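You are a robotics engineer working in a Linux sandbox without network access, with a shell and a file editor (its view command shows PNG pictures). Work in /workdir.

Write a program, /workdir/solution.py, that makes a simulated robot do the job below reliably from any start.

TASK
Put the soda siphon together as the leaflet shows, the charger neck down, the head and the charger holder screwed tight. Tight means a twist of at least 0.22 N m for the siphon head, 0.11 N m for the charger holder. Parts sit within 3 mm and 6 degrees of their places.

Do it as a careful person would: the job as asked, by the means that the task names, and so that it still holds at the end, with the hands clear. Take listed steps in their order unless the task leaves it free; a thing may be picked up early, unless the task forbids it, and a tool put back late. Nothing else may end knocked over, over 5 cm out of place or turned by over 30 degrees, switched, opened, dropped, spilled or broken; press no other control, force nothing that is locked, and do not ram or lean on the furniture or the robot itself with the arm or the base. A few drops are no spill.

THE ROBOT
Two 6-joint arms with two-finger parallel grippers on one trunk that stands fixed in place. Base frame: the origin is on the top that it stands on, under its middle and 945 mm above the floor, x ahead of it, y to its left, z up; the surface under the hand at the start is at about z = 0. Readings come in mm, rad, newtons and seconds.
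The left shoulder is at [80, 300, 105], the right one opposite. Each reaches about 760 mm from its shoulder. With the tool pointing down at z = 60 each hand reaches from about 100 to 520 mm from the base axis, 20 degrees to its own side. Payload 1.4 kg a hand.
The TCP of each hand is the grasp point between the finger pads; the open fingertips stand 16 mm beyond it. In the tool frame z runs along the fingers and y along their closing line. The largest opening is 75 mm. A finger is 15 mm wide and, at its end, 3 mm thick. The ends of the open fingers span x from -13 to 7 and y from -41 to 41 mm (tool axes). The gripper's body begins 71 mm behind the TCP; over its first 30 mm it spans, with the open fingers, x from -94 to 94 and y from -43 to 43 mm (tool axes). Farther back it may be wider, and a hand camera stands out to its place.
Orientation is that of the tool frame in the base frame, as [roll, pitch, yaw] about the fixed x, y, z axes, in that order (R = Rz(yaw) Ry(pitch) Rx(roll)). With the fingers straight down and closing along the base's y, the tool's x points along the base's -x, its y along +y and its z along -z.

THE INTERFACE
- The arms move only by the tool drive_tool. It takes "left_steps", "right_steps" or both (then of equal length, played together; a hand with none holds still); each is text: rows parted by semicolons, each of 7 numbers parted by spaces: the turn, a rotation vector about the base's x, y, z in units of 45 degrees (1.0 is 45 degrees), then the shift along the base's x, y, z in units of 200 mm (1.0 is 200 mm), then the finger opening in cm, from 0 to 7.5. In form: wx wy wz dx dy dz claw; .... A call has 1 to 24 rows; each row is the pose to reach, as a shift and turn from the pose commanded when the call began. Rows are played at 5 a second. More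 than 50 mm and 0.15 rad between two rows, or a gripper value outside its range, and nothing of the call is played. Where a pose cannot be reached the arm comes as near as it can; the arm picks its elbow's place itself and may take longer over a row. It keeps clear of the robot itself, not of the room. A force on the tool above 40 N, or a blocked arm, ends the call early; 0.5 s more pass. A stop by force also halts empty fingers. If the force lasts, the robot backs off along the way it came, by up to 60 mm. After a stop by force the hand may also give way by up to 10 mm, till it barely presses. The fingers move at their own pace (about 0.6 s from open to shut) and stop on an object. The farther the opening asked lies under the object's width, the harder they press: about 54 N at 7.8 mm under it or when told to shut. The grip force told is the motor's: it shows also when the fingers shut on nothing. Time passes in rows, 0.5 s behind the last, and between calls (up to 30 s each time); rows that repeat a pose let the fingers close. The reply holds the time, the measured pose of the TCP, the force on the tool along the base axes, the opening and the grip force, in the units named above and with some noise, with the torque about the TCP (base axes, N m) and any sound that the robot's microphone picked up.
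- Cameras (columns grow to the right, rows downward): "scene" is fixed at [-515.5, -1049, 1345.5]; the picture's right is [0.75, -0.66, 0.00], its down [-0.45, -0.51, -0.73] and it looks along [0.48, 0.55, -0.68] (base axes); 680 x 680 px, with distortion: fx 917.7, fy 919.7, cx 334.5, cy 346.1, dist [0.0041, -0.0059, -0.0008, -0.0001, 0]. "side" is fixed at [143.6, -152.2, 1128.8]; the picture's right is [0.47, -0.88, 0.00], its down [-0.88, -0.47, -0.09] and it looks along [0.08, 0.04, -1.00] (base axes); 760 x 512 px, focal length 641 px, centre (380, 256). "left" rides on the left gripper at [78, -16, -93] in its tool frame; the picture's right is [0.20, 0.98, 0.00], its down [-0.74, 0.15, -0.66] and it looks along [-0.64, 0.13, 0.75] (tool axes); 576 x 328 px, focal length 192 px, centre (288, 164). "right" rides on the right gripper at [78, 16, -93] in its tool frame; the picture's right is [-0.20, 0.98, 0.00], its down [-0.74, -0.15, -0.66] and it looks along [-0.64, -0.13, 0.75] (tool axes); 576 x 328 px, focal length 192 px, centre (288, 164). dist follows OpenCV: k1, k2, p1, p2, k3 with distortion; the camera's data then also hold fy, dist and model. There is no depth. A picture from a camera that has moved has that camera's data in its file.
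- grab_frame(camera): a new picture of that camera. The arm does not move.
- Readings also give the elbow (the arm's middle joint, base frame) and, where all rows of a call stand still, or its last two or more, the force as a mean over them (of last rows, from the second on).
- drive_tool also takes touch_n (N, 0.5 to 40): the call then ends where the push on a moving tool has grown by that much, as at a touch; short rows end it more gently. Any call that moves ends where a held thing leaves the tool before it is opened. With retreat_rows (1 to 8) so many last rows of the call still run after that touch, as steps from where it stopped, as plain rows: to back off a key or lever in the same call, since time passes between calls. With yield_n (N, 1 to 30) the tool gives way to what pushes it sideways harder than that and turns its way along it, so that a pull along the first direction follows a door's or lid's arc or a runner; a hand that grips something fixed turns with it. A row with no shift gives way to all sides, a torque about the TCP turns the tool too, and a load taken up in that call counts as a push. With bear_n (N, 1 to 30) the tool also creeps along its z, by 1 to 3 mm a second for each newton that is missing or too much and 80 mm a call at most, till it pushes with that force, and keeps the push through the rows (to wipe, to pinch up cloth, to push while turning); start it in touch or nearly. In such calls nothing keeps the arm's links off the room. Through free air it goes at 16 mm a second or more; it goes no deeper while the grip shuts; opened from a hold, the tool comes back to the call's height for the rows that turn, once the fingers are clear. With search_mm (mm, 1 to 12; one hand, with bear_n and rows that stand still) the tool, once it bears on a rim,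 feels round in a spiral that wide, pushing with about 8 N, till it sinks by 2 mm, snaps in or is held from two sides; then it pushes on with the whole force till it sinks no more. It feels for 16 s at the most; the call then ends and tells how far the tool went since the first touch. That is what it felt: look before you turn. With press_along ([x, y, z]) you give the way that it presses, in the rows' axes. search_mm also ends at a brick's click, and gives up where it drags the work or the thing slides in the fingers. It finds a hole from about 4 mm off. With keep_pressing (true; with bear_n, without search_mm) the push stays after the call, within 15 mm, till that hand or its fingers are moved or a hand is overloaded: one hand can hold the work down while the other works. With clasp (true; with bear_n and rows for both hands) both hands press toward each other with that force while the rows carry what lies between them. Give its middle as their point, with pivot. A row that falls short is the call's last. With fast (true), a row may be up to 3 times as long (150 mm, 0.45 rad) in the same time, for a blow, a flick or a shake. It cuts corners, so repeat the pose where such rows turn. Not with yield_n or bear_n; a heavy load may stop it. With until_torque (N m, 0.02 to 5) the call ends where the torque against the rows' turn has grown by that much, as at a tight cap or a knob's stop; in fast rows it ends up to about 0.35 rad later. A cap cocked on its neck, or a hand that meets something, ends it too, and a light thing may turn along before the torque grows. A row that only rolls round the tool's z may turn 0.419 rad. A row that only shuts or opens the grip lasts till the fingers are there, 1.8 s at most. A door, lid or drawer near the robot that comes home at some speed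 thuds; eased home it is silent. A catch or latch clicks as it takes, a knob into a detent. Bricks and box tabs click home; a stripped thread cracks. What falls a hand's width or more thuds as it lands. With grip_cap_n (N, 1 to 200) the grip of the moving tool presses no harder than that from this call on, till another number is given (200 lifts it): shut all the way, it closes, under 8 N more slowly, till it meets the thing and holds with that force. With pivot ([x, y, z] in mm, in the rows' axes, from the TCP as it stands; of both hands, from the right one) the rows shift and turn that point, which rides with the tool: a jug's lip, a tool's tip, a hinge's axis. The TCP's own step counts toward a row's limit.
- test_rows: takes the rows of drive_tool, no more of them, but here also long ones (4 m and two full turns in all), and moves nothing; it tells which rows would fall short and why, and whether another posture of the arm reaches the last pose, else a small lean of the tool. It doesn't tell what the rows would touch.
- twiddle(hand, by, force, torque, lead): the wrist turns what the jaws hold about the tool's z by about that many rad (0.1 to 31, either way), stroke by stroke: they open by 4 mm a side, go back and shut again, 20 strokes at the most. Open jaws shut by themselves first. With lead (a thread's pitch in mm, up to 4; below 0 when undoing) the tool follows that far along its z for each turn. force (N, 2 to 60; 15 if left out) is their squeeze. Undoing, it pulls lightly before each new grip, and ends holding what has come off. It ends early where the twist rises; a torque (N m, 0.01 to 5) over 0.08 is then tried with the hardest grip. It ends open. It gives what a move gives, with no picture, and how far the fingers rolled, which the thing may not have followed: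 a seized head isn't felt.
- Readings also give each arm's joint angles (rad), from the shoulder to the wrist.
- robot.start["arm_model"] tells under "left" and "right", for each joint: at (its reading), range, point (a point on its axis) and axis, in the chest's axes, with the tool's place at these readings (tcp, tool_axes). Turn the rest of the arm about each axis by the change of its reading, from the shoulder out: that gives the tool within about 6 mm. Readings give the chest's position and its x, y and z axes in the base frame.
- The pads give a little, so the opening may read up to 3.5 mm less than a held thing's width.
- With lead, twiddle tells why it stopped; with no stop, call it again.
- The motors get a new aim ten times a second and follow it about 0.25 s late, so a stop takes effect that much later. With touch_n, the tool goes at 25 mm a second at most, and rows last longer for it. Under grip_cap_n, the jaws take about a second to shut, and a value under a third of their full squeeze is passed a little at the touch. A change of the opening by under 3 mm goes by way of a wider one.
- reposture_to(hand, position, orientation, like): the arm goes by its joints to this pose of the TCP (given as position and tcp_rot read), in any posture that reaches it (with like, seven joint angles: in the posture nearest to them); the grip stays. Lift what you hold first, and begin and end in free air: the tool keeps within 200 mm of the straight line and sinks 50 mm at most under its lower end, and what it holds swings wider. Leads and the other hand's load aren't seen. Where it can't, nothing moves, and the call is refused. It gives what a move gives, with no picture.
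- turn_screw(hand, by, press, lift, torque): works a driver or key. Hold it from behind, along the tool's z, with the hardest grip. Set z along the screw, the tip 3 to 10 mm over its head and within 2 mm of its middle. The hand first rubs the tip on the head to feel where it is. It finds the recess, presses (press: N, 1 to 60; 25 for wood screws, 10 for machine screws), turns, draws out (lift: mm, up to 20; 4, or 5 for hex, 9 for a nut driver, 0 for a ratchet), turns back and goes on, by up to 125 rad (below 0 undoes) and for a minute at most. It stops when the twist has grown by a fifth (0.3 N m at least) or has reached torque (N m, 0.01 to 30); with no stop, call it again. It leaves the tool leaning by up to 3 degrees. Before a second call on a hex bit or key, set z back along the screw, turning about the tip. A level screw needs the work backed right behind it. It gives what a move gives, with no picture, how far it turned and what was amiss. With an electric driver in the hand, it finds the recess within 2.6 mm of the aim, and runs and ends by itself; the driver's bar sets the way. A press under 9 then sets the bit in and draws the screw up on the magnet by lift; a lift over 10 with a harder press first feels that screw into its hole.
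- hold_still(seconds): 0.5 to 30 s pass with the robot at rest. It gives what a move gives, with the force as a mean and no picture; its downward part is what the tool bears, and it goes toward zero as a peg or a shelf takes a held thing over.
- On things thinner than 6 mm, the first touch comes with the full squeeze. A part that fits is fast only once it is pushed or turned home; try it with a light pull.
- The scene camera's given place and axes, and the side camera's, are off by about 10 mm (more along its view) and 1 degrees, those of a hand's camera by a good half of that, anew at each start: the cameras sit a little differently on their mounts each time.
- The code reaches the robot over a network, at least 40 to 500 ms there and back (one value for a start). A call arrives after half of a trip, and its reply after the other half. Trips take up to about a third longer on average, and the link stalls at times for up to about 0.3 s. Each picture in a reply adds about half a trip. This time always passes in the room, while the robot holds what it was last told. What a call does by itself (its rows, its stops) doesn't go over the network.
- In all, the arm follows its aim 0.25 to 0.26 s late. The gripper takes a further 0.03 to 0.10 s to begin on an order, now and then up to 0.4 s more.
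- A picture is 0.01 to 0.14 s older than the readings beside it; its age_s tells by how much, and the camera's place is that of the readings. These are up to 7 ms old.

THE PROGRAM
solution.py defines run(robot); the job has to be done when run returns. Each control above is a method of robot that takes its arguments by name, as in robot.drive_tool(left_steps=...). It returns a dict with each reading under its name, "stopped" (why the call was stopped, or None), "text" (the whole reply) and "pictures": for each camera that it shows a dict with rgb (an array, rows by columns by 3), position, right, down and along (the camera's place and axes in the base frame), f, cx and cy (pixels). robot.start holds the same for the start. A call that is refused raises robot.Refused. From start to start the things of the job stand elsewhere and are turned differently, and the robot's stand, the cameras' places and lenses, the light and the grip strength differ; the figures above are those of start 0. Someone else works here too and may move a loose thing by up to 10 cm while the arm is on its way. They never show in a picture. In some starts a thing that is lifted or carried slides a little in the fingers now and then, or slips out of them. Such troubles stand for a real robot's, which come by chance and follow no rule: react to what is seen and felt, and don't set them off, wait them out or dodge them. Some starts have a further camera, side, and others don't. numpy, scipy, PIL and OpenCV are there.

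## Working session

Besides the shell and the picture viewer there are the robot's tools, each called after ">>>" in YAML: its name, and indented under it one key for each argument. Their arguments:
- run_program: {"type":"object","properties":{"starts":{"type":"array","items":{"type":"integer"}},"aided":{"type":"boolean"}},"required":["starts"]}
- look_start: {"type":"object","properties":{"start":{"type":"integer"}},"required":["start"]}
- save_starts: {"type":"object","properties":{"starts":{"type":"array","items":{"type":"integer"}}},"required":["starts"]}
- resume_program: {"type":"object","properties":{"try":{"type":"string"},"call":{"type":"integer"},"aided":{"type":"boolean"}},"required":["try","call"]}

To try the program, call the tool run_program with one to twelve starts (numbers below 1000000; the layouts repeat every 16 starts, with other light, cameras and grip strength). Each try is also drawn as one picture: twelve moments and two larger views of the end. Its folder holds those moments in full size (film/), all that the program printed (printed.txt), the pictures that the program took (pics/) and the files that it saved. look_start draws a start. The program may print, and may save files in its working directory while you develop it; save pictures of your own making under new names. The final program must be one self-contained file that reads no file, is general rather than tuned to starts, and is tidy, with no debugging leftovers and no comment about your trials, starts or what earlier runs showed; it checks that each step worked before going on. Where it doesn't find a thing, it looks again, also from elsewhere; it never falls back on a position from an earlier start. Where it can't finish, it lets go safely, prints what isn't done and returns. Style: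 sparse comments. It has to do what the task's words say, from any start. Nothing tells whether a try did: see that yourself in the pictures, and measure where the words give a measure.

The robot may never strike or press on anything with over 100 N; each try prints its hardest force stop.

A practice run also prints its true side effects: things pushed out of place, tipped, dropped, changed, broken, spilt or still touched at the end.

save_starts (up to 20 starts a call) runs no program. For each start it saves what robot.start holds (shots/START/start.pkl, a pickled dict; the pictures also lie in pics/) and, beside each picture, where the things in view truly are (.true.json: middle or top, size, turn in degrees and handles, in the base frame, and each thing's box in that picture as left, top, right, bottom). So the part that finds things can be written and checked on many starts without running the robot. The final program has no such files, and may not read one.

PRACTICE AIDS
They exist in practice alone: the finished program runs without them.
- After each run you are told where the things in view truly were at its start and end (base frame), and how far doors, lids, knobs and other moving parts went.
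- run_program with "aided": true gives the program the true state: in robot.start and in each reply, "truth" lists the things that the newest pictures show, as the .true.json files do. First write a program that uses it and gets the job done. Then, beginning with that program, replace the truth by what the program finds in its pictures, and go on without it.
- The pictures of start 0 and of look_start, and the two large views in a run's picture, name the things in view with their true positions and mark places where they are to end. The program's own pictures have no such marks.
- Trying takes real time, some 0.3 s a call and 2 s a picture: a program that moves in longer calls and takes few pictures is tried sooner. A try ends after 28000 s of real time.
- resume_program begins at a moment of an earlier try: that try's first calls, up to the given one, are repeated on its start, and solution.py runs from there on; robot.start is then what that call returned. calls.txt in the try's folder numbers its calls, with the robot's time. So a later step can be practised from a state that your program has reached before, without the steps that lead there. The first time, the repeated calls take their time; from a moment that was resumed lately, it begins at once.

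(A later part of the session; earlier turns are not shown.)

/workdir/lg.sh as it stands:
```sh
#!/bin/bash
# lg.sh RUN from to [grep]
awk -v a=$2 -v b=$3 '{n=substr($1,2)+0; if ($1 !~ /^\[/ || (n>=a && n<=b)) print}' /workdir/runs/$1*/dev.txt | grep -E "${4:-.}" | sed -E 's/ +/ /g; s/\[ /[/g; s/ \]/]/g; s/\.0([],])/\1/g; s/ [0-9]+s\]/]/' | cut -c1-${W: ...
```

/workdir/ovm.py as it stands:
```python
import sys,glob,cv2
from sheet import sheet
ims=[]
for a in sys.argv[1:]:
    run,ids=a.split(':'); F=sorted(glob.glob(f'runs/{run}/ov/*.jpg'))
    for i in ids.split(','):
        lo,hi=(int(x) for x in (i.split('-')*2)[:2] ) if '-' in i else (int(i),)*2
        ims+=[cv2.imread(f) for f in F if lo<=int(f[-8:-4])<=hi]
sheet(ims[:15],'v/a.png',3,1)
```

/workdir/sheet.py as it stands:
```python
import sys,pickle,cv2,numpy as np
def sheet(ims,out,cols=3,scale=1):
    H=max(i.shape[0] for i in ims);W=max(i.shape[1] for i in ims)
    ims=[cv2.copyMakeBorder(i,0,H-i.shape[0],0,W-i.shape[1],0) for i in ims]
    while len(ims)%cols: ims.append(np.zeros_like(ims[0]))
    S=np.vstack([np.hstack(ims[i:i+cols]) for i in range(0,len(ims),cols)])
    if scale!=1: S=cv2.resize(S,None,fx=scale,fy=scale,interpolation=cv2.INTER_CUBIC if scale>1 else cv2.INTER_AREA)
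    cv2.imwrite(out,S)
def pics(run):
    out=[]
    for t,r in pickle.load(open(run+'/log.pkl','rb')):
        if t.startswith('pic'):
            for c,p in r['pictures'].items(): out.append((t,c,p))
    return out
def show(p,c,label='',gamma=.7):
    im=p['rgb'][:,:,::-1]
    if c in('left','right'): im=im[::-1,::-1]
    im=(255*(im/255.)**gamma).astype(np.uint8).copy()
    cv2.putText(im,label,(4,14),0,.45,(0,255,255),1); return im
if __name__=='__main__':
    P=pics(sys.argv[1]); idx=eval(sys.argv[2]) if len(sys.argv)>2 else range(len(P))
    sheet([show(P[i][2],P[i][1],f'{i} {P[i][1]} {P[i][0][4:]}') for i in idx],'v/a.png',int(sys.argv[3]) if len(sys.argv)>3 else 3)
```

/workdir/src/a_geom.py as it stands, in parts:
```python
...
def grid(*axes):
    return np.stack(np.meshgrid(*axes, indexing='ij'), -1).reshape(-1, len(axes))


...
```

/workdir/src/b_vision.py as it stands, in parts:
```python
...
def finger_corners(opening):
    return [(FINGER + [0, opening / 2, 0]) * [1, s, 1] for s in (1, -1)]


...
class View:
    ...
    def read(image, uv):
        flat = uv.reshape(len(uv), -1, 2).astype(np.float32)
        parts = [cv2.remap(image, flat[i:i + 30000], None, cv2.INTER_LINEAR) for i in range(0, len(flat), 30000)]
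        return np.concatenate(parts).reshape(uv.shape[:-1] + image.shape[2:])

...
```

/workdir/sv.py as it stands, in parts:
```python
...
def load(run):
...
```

```bash
cd /workdir && ./lg.sh 015_start187 119 146; ./lg.sh 015_start187 28 46
```

```text
[119] drive l 21 d [62.7 -356.2 176.6] w119 P [329.3 293.6 216.5] F [-0.3 -0.5 -0.9] Tz 0.01 0.02 g 14.2 0.1 STOP stopped in row 9 (left hand): the held thing left the tool; the commanded po
[119] TROUBLE travel the measuring sleeve slipped out of the left hand
[120] drive l 2 d [0. 0. 0.] w0 P [328.8 294.4 215.] F [-0.8 -0.5 -0.3] Tz 0.0 0.04 g 59.6 0.0 
[121] drive l 3 d [-31.2 7.2 37.8] w1 P [298.1 301.9 253.5] F [-1.2 -2.6 -2.3] Tz 0.05 0.0 g 59.6 0.1 
[122] drive l 8 d [-36.5 35.5 29.5] w52 P [262.2 337.8 281.7] F [-0.2 1. 1.5] Tz 0.04 -0.02 g 74.5 0.1 
[122] >> locate sleeve t=378
[123] drive l 20 d [89.7 -17.5 -110.4] w134 P [350.5 320.4 174.] F [-0.4 -0.5 1.2] Tz 0.03 0.0 g 74.5 0.0 
[125] drive l 14 d [-44.8 -48.5 60.9] w96 P [308.9 270.9 233.3] F [0. 0.3 -0.7] Tz -0.01 0.02 g 74.5 0.1 
[126] drive l 14 d [-53.8 -73.6 -91.2] w93 P [252.6 198.4 144.4] F [-0.1 0.1 0.4] Tz -0.01 0.0 g 74.5 0.1 
[128] drive l 12 d [8.9 139.2 140.4] w73 P [260.8 335.7 280.7] F [0.1 1. -0.1] Tz 0.02 -0.02 g 74.5 0.1 
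[128] see l sleeve True q0.71 n80 sh [0.4 -0.4 1.1] rot [0. -0. -0.2] est [389.7 291. 13.7] [28.3 -49.5]
[128] see l sleeve True q0.57 n39 sh [0.3 2.8 -0.6] rot [0.3 0. -0.9] est [389.5 291.7 13.7] [28.1 -49.7]
[128] << find ()
[128] << detour (0.87,(0.92,left,12/-125),([235.8 155.8 11.],[-0.7 -0.7 0.1]))
[128] >> pick left sleeve 12/-125 az114 t=401
[128] >> approach left sleeve 12/-125 az114 t=401
[129] drive l 20 d [81.4 -4.2 -213.2] w133 P [321.3 326.8 266.9] F [-0.3 -0.3 0.6] Tz -0.02 0.0 g 50.5 0.1 SND left hand out of reach, approached as far as the arm can: row 10 (row 10: joint
[130] see l sleeve True q0.68 n64 sh [-2.3 -4.7 0.3] rot [0.8 0.4 -0.2] est [389.1 289.1 13.7] [27.9 -49.8] true [365, 305, 13] 84
[131] drive l 16 d [12.6 -9.7 -116.7] w35 P [332. 315. 150.5] F [0.3 0.1 1.2] Tz 0.02 -0.04 g 50.5 0.1 
[132] drive l 15 d [15.9 -5.5 -114.8] w34 P [348.5 311.1 36.5] F [-0.5 0.3 1.1] Tz 0.0 0.03 g 50.5 0.2 
[133] drive l 2 d [4.7 3.5 -4.7] w1 P [352.1 313.5 29.8] F [-1.5 -0.3 0.4] Tz -0.02 0.0 g 50.5 0.2 
[134] drive l 1 d [1.4 1.2 0.6] w0 P [352.7 314.1 29.4] F [-1. -1.5 -0.5] Tz -0.01 0.02 g 50.5 0.1 
[135] drive l 1 d [1.1 0.6 1.1] w0 P [354.8 315.6 30.5] F [-0.5 -1.5 -0.9] Tz 0.02 -0.03 g 50.5 0.0 
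[136] see l sleeve True q0.71 n154 sh [2.5 1.9 -0.3] rot [0.5 0.4 0.9] est [390.6 289.9 13.7] [28.3 -49.6] true [365, 305, 13] 84
[137] drive l 3 d [7.8 -5.5 -19.9] w1 P [362.7 315.1 18.] F [-2.9 3.2 8.7] Tz -0.11 0.01 g 50.5 0.1 
[138] drive l 2 d [0.5 -2.9 -4.8] w1 P [363.1 315.4 16.6] F [-4.3 5.5 15.5] Tz -0.23 -0.02 g 50.6 0.1 
[139] drive l 2 d [0.2 -2.8 -4.] w1 P [363.1 315.3 16.4] F [-6.6 6.6 22.2] Tz -0.23 0.01 g 50.3 0.1 
[140] drive l 2 d [0.3 -3.1 -3.6] w1 P [363.4 315.6 16.1] F [-9.7 9.4 28.4] Tz -0.33 -0.03 g 50.3 0.0 
[141] see l sleeve True q0.72 n168 sh [0.8 -1.1 0.5] rot [0.2 0. -0.8] est [391.1 289.3 13.7] [27.9 -49.8] true [365, 305, 13] 84
[142] drive l 2 d [0.7 -4.1 -3.3] w2 P [363.1 314.9 13.9] F [-11.2 10. 31.1] Tz -0.25 0.0 g 50.3 0.5 
[143] drive l 1 d [0.9 -3.6 -1.6] w2 P [359.6 314. 14.4] F [-0.3 -0.3 1.7] Tz 0.01 0.02 g 50.3 0.1 STOP stopped in row 1 (left hand): the force on the tool passed its limit at 42 N (the read
[143] TROUBLE approach stopped in row 1 (left hand): the force on the tool passed its limit at 42 N (the readings are from after the stop); the commanded pose is now the measured one
[144] drive l 3 d [-12.2 15.4 46.2] w0 P [350.8 328.5 56.9] F [-0.8 -1.4 -1.6] Tz 0.02 -0.02 g 50.3 0.1 SND stops so far: 1, the hardest at 42 N
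[145] drive l 23 d [-89.4 5.5 224.] w134 P [259.9 335.2 281.6] F [-0.3 -0.8 -2.] Tz 0.04 -0.01 g 75.2 0.0 SND stops so far: 1, the hardest at 42 N
[145] << detour (0.67,(0.72,left,12/-125),([235.8 155.8 11.],[-0.7 -0.7 0.1]))
[145] >> pick left sleeve 12/-125 az114 t=436
[145] >> approach left sleeve 12/-125 az114 t=436
[146] drive l 13 d [42.1 -27.3 -57.4] w87 P [303.9 308.9 227.] F [0. 1.3 0.4] Tz -0.01 0.01 g 50.9 0.1 SND stops so far: 1, the hardest at 42 N
[28] drive r 21 d [23.1 -6.3 76.2] w143 P [278.7 -329. 297.9] F [-0.5 0.6 -3.1] Tz 0.01 0.01 g 75.1 0.1 
[28] see l sleeve True q0.71 n66 sh [-7.2 0.2 -13.9] rot [1.2 6. 0.] est [330.6 447.3 29.5] [1.7 -0.5]
[28] see l head True q0.76 n76 sh [13.9 -15.3 -12.9] rot [-1.4 2.2 0.] est [171.6 -149.5 32.] [0.1 0.1]
[28] see l charger True q0.87 n26 sh [9.1 -14.5 5.2] rot [1.5 0.3 -0.] est [480.2 218.7 68.3] [0.7 -1.5]
[28] see l holder True q0.98 n27 sh [11.9 -7.1 5.1] rot [0.3 -0.2 -0.] est [291.3 129.1 32.5] [-0. -0.]
[28] see l bottle True q0.77 n101 sh [21.6 -0.2 11.6] rot [1.9 0.1 0.] est [306.6 219. 90.1] [0.1 -0.1]
[28] see l head True q0.70 n82 sh [10.7 -8.9 -1.7] rot [-0.4 0.1 -0.] est [180.9 -160.3 32.] [0.2 0.1]
[28] see l holder True q0.92 n24 sh [3.2 5.1 2.4] rot [0.7 0.4 -0.] est [296.7 119.6 32.6] [0. -0.1]
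[28] see l head True q0.73 n81 sh [7. -0.3 1.] rot [0.5 0.2 -0.] est [177. -168.6 31.9] [0.2 0.2]
[28] see l bottle True q0.82 n169 sh [4.3 -1.2 7.] rot [0.5 1.2 0.] est [303.1 208.2 90.] [0.2 -0.1]
[28] see l charger True q0.93 n24 sh [0.4 -1.6 -2.8] rot [0.4 -0.2 -0.] est [485. 204.9 68.2] [0.6 -0.1]
[28] see l bottle True q0.72 n127 sh [-10.7 -6.1 -3.3] rot [-0.7 1.3 0.] est [303.2 205.7 90.] [0.2 0.]
[28] see l sleeve True q0.74 n61 sh [5.5 7.4 -0.9] rot [-0.3 -0.5 0.] est [353.2 446.4 29.5] [0. 0.2]
[28] see l riser True q0.95 n70 sh [30.2 -20.3 -1.2] rot [0.3 1. 0.] est [463.8 257.4 91.] [1.4 -0.4]
[28] see l charger True q0.82 n23 sh [2.1 5.6 -1.6] rot [0.6 -0.5 0.] est [488.3 206.5 68.] [-1.3 -0.]
[28] see r bottle True q0.69 n130 sh [-18.1 13.1 18.8] rot [1.9 -0.2 -0.] est [304.3 204.4 90.3] [0.1 0.2]
[28] see r holder True q0.77 n40 sh [-4.5 3.3 -4.] rot [-0. 0.2 -0.] est [299.4 111.9 32.6] [-0. 0.]
[28] see r bottle True q0.78 n84 sh [-8.6 1.1 -2.8] rot [1.1 -0.1 -0.] est [302. 201.5 90.4] [0.1 0.2]
[28] see r head True q0.69 n82 sh [-14.1 0.6 -8.2] rot [0.9 -0.6 0.] est [167.5 -178.6 31.8] [0.1 0.2]
[28] see r holder True q0.86 n37 sh [2.8 -0.3 -1.3] rot [0.4 -0.4 0.] est [295.7 105.9 32.5] [-0. 0.]
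[28] see r bottle True q0.75 n151 sh [-1.3 -1.3 4.9] rot [0.5 -0.7 0.] est [299.4 196.5 90.4] [0.1 0.2]
[28] see r head True q0.66 n107 sh [-3. 0.2 -2.4] rot [-0.4 0.1 0.] est [166.5 -178.5 31.8] [0.1 0.2]
[28] see r holder True q0.83 n46 sh [0.9 -0.6 0.2] rot [-1.2 0.1 0.] est [295.7 105.6 32.4] [0. 0.1]
[28] see r bottle True q0.78 n161 sh [-5.9 2.4 7.5] rot [1.3 -0.8 -0.] est [299.2 196. 90.5] [0.1 0.1]
[28] see r riser True q0.82 n53 sh [4.5 -2.8 0.7] rot [-0.3 -1.9 -0.] est [468.9 236.7 90.9] [-0.5 -0.1]
[28] see r charger True q0.84 n24 sh [2.2 -0.7 0.6] rot [0.2 0.3 0.] est [484.8 187. 68.] [-1.2 -0.3]
[28] see r holder True q0.78 n42 sh [0.4 0.3 -1.5] rot [-0.1 0.3 -0.] est [296.2 104. 32.5] [0.1 0.1]
[28] see r head True q0.82 n42 sh [0.4 -1.4 -3.7] rot [1.2 0.4 -0.] est [166.3 -179.9 31.8] [0.1 0.2]
[28] << find ()
[28] >> mount sleeve t=84
[29] drive l 1 d [-12.9 7.8 -16.3] w6 P [267.3 337.3 285.6] F [-0.3 -0.4 -2.3] Tz -0.03 -0.01 g 74.9 0.0 
[29] >> pick left bottle 183/35 az-22 t=105
[29] >> approach left bottle 183/35 az-22 t=105
[30] drive l 4 d [-0.6 -116.8 -54.9] w25 P [266.4 224.7 228.4] F [0.3 0.4 1.] Tz -0.02 0.0 g 63.0 0.1 
[31] see l bottle True q0.82 n115 sh [-6.9 0.9 1.6] rot [0.4 0.1 -0.] est [296.5 194.2 90.6] [0. 0.] true [279, 202, 90] 0
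[32] drive l 6 d [9.5 -7.9 -39.6] w0 P [276.6 212.9 189.2] F [1.3 -0.5 0.4] Tz -0.03 -0.04 g 63.0 0.1 
[33] drive l 1 d [0.3 1.3 0.4] w0 P [276.5 213.6 188.5] F [-0.1 1.1 -1.] Tz 0.0 0.02 g 63.0 0.1 
[34] drive l 1 d [0.2 1. 0.4] w0 P [276.6 214.1 188.5] F [0.2 0.5 -0.3] Tz 0.02 0.0 g 63.0 0.0 
[35] see l bottle True q0.80 n156 sh [-2.4 0.1 1.3] rot [0.1 0.3 -0.] est [295.5 194.2 90.6] [0.1 0.] true [279, 202, 90] 0
[36] drive l 3 d [6.8 -2.4 -19.2] w0 P [282.7 212.6 171.9] F [0.7 0.2 0.9] Tz -0.03 0.02 g 63.0 0.0 
[37] drive l 1 d [0.6 -0.4 -1.5] w0 P [283.2 212.4 170.6] F [-0.2 0.6 0.9] Tz 0.0 0.01 g 63.0 0.0 
[38] see l bottle True q0.77 n180 sh [-0.9 -0.5 0.5] rot [0. 0.1 0.] est [295.1 193.5 90.6] [0.1 0.] true [279, 202, 90] 0
[39] drive l 2 d [0. 0. 0.] w0 {'grip_cap_n': 200} P [283.5 212.1 170.1] F [-0.7 -0.3 0.9] Tz 0.04 0.01 g 34.4 57.7 
[40] see l bottle True q0.75 n149 sh [-0.4 -0.1 0.8] rot [-0.1 0.2 -0.] est [295.1 193.6 91.1] [0.2 0.1] true [279, 202, 90] 0
[41] drive l 5 d [1.1 -0.9 40.3] w0 P [284.1 211.6 207.6] F [-0.5 0.4 -1.4] Tz 0.03 -0.01 g 0.0 42.4 
[41] TROUBLE pick the bottle slipped out of the left hand
[42] drive l 2 d [0. 0. 0.] w0 P [284.2 211.5 207.5] F [-0.2 0.7 -0.7] Tz 0.02 0.01 g 62.3 0.1 
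[43] drive l 3 d [-17.5 6.9 43.5] w0 P [268.3 219.1 251.8] F [-0.9 0.3 -2.8] Tz 0.02 -0.01 g 62.3 0.1 
[44] drive l 4 d [-1.8 118.6 30.7] w25 P [266.3 335.6 279.5] F [-0.1 -1.4 -1.6] Tz 0.06 -0.02 g 75.0 0.1 
[44] >> locate bottle t=128
[45] drive l 13 d [35.7 -13. -59.1] w82 P [302.1 324.8 226.1] F [0.2 0. 0.6] Tz 0.0 -0.02 g 75.0 0.0 
```

```bash
cd /workdir && python3 ovm.py 015_start187:130-142
```

```text
(no output)
```

View /workdir/v/a.png

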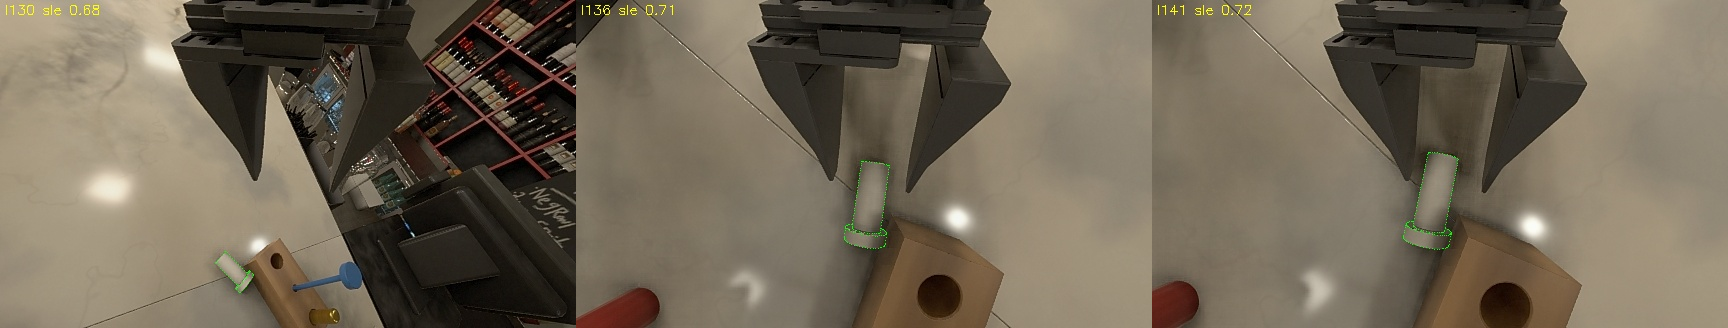

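```bash
cd /workdir && python3 - <<'E'
import pickle,glob,collections,re
c=collections.Counter()
for run in glob.glob('runs/015_*'):
    f=open(run+'/calls.pkl','rb'); n=-1
    while 1:
        try: name,kw,r=pickle.load(f)
        except EOFError: break
        n+=1
        for l in r.get('text','').split('\n'):
            if 'reach' in l or 'take that' in l or 'stopped' in l: print(run[-3:],n,l[:330])
E
```

```text
177 221 left hand out of reach, approached as far as the arm can: row 11 (row 11: joint 4 at its end (1 is at the shoulder); short by 5.0 mm and 0.07 rad)
183 168 stopped in row 9 (right hand): the held thing left the tool; the commanded pose is now the measured one
183 217 stopped in row 11 (right hand): the held thing left the tool; the commanded pose is now the measured one
187 49 left hand out of reach, approached as far as the arm can: row 3 (row 3: joint 4 at its end (1 is at the shoulder); short by 10.0 mm and 0.035 rad)
187 94 left hand out of reach, approached as far as the arm can: row 1 (row 1: the arm can't take that pose from this posture; short by 0.0 mm and 0.087 rad)
187 119 stopped in row 9 (left hand): the held thing left the tool; the commanded pose is now the measured one
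187 129 left hand out of reach, approached as far as the arm can: row 10 (row 10: joint 4 at its end (1 is at the shoulder); short by 3.0 mm and 0.052 rad)
187 143 stopped in row 1 (left hand): the force on the tool passed its limit at 42 N (the readings are from after the stop); the commanded pose is now the measured one
187 157 stopped in row 1 (left hand): the force on the tool passed its limit at 42 N (the readings are from after the stop); the commanded pose is now the measured one
187 172 stopped in row 1 (left hand): the force on the tool passed its limit at 43 N (the readings are from after the stop); the commanded pose is now the measured one
187 189 stopped in row 1 (left hand): the force on the tool passed its limit at 45 N (the readings are from after the stop); the commanded pose is now the measured one
187 203 stopped in row 1 (left hand): the force on the tool passed its limit at 42 N (the readings are from after the stop); the commanded pose is now the measured one
187 205 left hand out of reach, approached as far as the arm can: row 12 (row 12: joint 4 at its end (1 is at the shoulder); short by 7.0 mm and 0.052 rad)
```

```bash
cd /workdir && OMP_NUM_THREADS=1 python3 - <<'E'
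import pickle,numpy as np
exec(open('src/a_geom.py').read()); exec(open('src/b_vision.py').read())
np.set_printoptions(precision=2,suppress=True,linewidth=200)
f=open('runs/015_start187/calls.pkl','rb'); n=-1
while n<203:
    name,kw,r=pickle.load(f); n+=1
    if name=='drive_tool' and n>130 and r['left_force'][2]>8:
        R=Rotation.from_euler('xyz',r['left_tcp_rot']).as_matrix(); F=np.array(r['left_force']); T=np.array(r['left_ft_torque'])*1000
        lever=np.cross(F,T)/(F@F); p=np.array(r['left_position'])
        tips=np.vstack(finger_corners(50))@R.T; body=grid((-94,),(-43,43),(-71,))@R.T
        print(n,'z',p[2],'F',F,'lever tool',(R.T@lever).round(),'down in tool',-R[2],'tip z',(p[2]+tips[:,2].min()).round(1),'body z',(p[2]+body[:,2]).round(1))
E
```

```text
137 z 18.0 F [-2.9  3.2  8.7] lever tool [-95.  41. -20.] down in tool [-0.63  0.03  0.78] tip z 3.7 body z [15.9 13.2]
138 z 16.6 F [-4.3  5.5 15.5] lever tool [-99.  46. -24.] down in tool [-0.62  0.03  0.79] tip z 2.3 body z [15.7 13.2]
139 z 16.4 F [-6.6  6.6 22.2] lever tool [-104.   42.  -27.] down in tool [-0.62  0.03  0.79] tip z 2.1 body z [15.7 13.2]
140 z 16.1 F [-9.7  9.4 28.4] lever tool [-101.   42.  -20.] down in tool [-0.61  0.03  0.79] tip z 1.8 body z [15.8 13.2]
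142 z 13.9 F [-11.2  10.   31.1] lever tool [-108.   41.  -20.] down in tool [-0.61  0.02  0.79] tip z -0.2 body z [13.4 11.7]
151 z 17.2 F [-3.8  3.6 11. ] lever tool [-89.  40. -18.] down in tool [-0.62  0.03  0.78] tip z 3.0 body z [15.7 13.4]
152 z 15.8 F [-5.4  6.9 16.5] lever tool [-108.   43.  -18.] down in tool [-0.61  0.02  0.79] tip z 1.7 body z [15.1 13.3]
153 z 15.9 F [-7.3  8.2 22.3] lever tool [-98.  40. -19.] down in tool [-0.61  0.02  0.79] tip z 1.8 body z [15.2 13.3]
154 z 15.8 F [-10.2   7.1  27.8] lever tool [-107.   42.  -24.] down in tool [-0.61  0.02  0.79] tip z 1.7 body z [15.1 13.2]
156 z 14.1 F [-10.    8.7  31.4] lever tool [-108.   41.  -26.] down in tool [-0.61  0.02  0.79] tip z 0.1 body z [13.5 12.1]
164 z 16.3 F [-3.4  2.8  8.7] lever tool [-93.  42. -15.] down in tool [-0.61  0.04  0.79] tip z 1.8 body z [16.5 13.4]
165 z 15.8 F [-5.2  4.1 14.7] lever tool [-101.   39.  -22.] down in tool [-0.61  0.03  0.79] tip z 1.5 body z [16.1 13.5]
166 z 15.4 F [-6.7  7.5 21. ] lever tool [-102.   43.  -20.] down in tool [-0.61  0.03  0.79] tip z 1.1 body z [16.  13.3]
167 z 15.1 F [-6.   8.4 24.7] lever tool [-105.   45.  -28.] down in tool [-0.6   0.03  0.8 ] tip z 0.7 body z [16.2 13.4]
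169 z 15.1 F [-7.8 10.1 29.3] lever tool [-105.   44.  -25.] down in tool [-0.6   0.03  0.8 ] tip z 0.7 body z [16.2 13.4]
170 z 13.3 F [-9.6 10.2 30.4] lever tool [-106.   41.  -22.] down in tool [-0.6   0.03  0.8 ] tip z -1.0 body z [14.2 11.9]
171 z 12.8 F [-11.1  12.   34.9] lever tool [-104.   43.  -21.] down in tool [-0.6   0.03  0.8 ] tip z -1.4 body z [13.8 11.7]
181 z 16.3 F [-2.6  2.   9.2] lever tool [-87.  36. -27.] down in tool [-0.61  0.03  0.79] tip z 2.1 body z [15.6 13.4]
182 z 15.6 F [-4.9  5.4 16. ] lever tool [-105.   43.  -23.] down in tool [-0.61  0.03  0.79] tip z 1.4 body z [15.8 13.7]
183 z 15.1 F [-5.6  7.6 18.3] lever tool [-103.   43.  -18.] down in tool [-0.6   0.03  0.8 ] tip z 0.8 body z [16.  13.7]
184 z 14.6 F [-6.6  9.5 21.8] lever tool [-109.   46.  -18.] down in tool [-0.6   0.03  0.8 ] tip z 0.3 body z [15.9 13.5]
186 z 14.7 F [-9.4 10.9 28.6] lever tool [-103.   42.  -18.] down in tool [-0.6   0.03  0.8 ] tip z 0.3 body z [15.9 13.2]
187 z 13.0 F [-10.6   9.8  31.5] lever tool [-106.   42.  -21.] down in tool [-0.6   0.03  0.8 ] tip z -1.2 body z [14.  11.9]
188 z 12.8 F [-12.8  11.8  34.4] lever tool [-105.   40.  -17.] down in tool [-0.6   0.03  0.8 ] tip z -1.4 body z [14.  11.8]
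196 z 16.3 F [-2.2  2.4  9.7] lever tool [-101.   46.  -34.] down in tool [-0.61  0.03  0.79] tip z 2.1 body z [16.1 13.8]
197 z 15.7 F [-6.2  5.  16.7] lever tool [-103.   43.  -19.] down in tool [-0.61  0.03  0.79] tip z 1.5 body z [15.9 13.8]
198 z 15.1 F [-7.   6.1 19.2] lever tool [-106.   44.  -19.] down in tool [-0.6   0.02  0.8 ] tip z 0.9 body z [15.8 13.8]
199 z 15.2 F [-8.4  7.2 22.8] lever tool [-104.   39.  -19.] down in tool [-0.6   0.02  0.8 ] tip z 1.0 body z [15.9 13.9]
201 z 14.2 F [-11.4   8.5  29.1] lever tool [-103.   40.  -17.] down in tool [-0.61  0.01  0.8 ] tip z 0.3 body z [14.2 13.2]
202 z 13.1 F [-11.9   9.4  33. ] lever tool [-102.   39.  -20.] down in tool [-0.61  0.01  0.8 ] tip z -0.8 body z [13.2 12.3]
```

```bash
cd /workdir; grep -E "done|diverged" v/rp.txt; ps aux | grep "rp.py" | grep -v grep | wc -l; ls -la runs/015_*/sights.pkl; cat shots/0/pics/000_scene.true.json | python3 -c "
import json,sys
for t in json.load(sys.stdin)['things']: print({k:v for k,v in t.items() if k!='box'})" | cut -c1-330; ls *.py
```

```text
015_start178 done 449
Not done: charger holder (giving up on the charger holder).
015_start177 done 513
015_start179 done 478
015_start181 done 464
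015_start180 done 513
Not done: siphon head, charger, charger holder (giving up on the siphon head).
015_start183 done 219
3
-rw-r--r-- 1 agent agent 13164342 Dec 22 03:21 runs/015_start177/sights.pkl
-rw-r--r-- 1 agent agent  9678898 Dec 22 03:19 runs/015_start178/sights.pkl
-rw-r--r-- 1 agent agent 10964196 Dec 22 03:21 runs/015_start179/sights.pkl
-rw-r--r-- 1 agent agent 11644648 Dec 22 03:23 runs/015_start180/sights.pkl
-rw-r--r-- 1 agent agent  9605416 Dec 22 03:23 runs/015_start181/sights.pkl
-rw-r--r-- 1 agent agent  7100824 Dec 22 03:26 runs/015_start182/sights.pkl
-rw-r--r-- 1 agent agent  4858558 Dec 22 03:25 runs/015_start183/sights.pkl
-rw-r--r-- 1 agent agent   331020 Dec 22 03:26 runs/015_start184/sights.pkl
{'name': 'siphon bottle', 'centre': [287.0, -187.0, 90.0], 'size': [84.0, 84.0, 180.0], 'yaw': 32.0, 'tilt': 0, 'foot_top_z': [0.0, 180.0]}
{'name': 'measuring sleeve', 'centre': [199.0, 26.0, 31.0], 'size': [32.0, 32.0, 59.0], 'yaw': -115.0, 'tilt': 4, 'foot_top_z': [0.0, 61.0]}
{'name': 'riser tube', 'centre': [249.0, 29.0, 91.0], 'size': [29.0, 29.0, 170.0], 'yaw': -118.0, 'tilt': 0, 'foot_top_z': [6.0, 176.0]}
{'name': 'gas charger', 'centre': [226.0, -15.0, 68.0], 'size': [18.0, 18.0, 64.0], 'yaw': -118.0, 'tilt': 0, 'foot_top_z': [36.0, 101.0]}
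{'name': 'siphon head', 'centre': [394.0, 27.0, 32.0], 'size': [106.0, 47.0, 64.0], 'yaw': 107.0, 'tilt': 0, 'foot_top_z': [0.0, 64.0]}
{'name': 'charger holder', 'centre': [141.0, -56.0, 33.0], 'size': [34.0, 34.0, 65.0], 'yaw': 86.0, 'tilt': 0, 'foot_top_z': [0.0, 65.0]}
{'name': 'leaflet', 'centre': [558.0, -302.0, 133.0], 'size': [420.0, 193.0, 265.0], 'yaw': -91.0, 'tilt': 0, 'foot_top_z': [0.0, 265.0]}
{'name': 'parts block', 'centre': [249.0, 29.0, 26.0], 'size': [150.0, 60.0, 52.0], 'yaw': -118.0, 'tilt': 0, 'foot_top_z': [0.0, 52.0]}
{'name': 'napkin caddy', 'centre': [725.0, 315.0, -59.0], 'size': [260.0, 85.0, 108.0], 'yaw': -90.0, 'tilt': 0, 'foot_top_z': [-113.0, -5.0]}
{'name': 'short straw', 'centre': [706.0, 475.0, -52.0], 'size': [7.0, 7.0, 118.0], 'yaw': -75.0, 'tilt': 19, 'foot_top_z': [-109.0, 5.0]}
{'name': 'short straw', 'centre': [708.0, 483.0, -53.0], 'size': [7.0, 7.0, 118.0], 'yaw': -73.0, 'tilt': 21, 'foot_top_z': [-110.0, 4.0]}
{'name': 'short straw', 'centre': [713.0, 491.0, -51.0], 'size': [7.0, 7.0, 118.0], 'yaw': -62.0, 'tilt': 16, 'foot_top_z': [-109.0, 7.0]}
{'name': 'short straw', 'centre': [724.0, 476.0, -51.0], 'size': [7.0, 7.0, 118.0], 'yaw': -82.0, 'tilt': 13, 'foot_top_z': [-109.0, 8.0]}
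{'name': 'short straw', 'centre': [710.0, 500.0, -51.0], 'size': [7.0, 7.0, 118.0], 'yaw': -52.0, 'tilt': 16, 'foot_top_z': [-109.0, 7.0]}
dev.py
e1.py
e2.py
e3.py
fake.py
kin.py
lead.py
lib0.py
mock.py
ovm.py
ovs.py
p1.py
rp.py
s1.py
s2.py
s3.py
s4.py
s5.py
s6.py
s7.py
sheet.py
show.py
solution.py
sv.py
t1.py
t10.py
t11.py
t2.py
t3.py
t4.py
t5.py
t6.py
t7.py
t8.py
t9.py
tw.py
u1.py
u2.py
u3.py
vis0.py
wrap.py
x0.py
x1.py
x2.py
x3.py
x4.py
```

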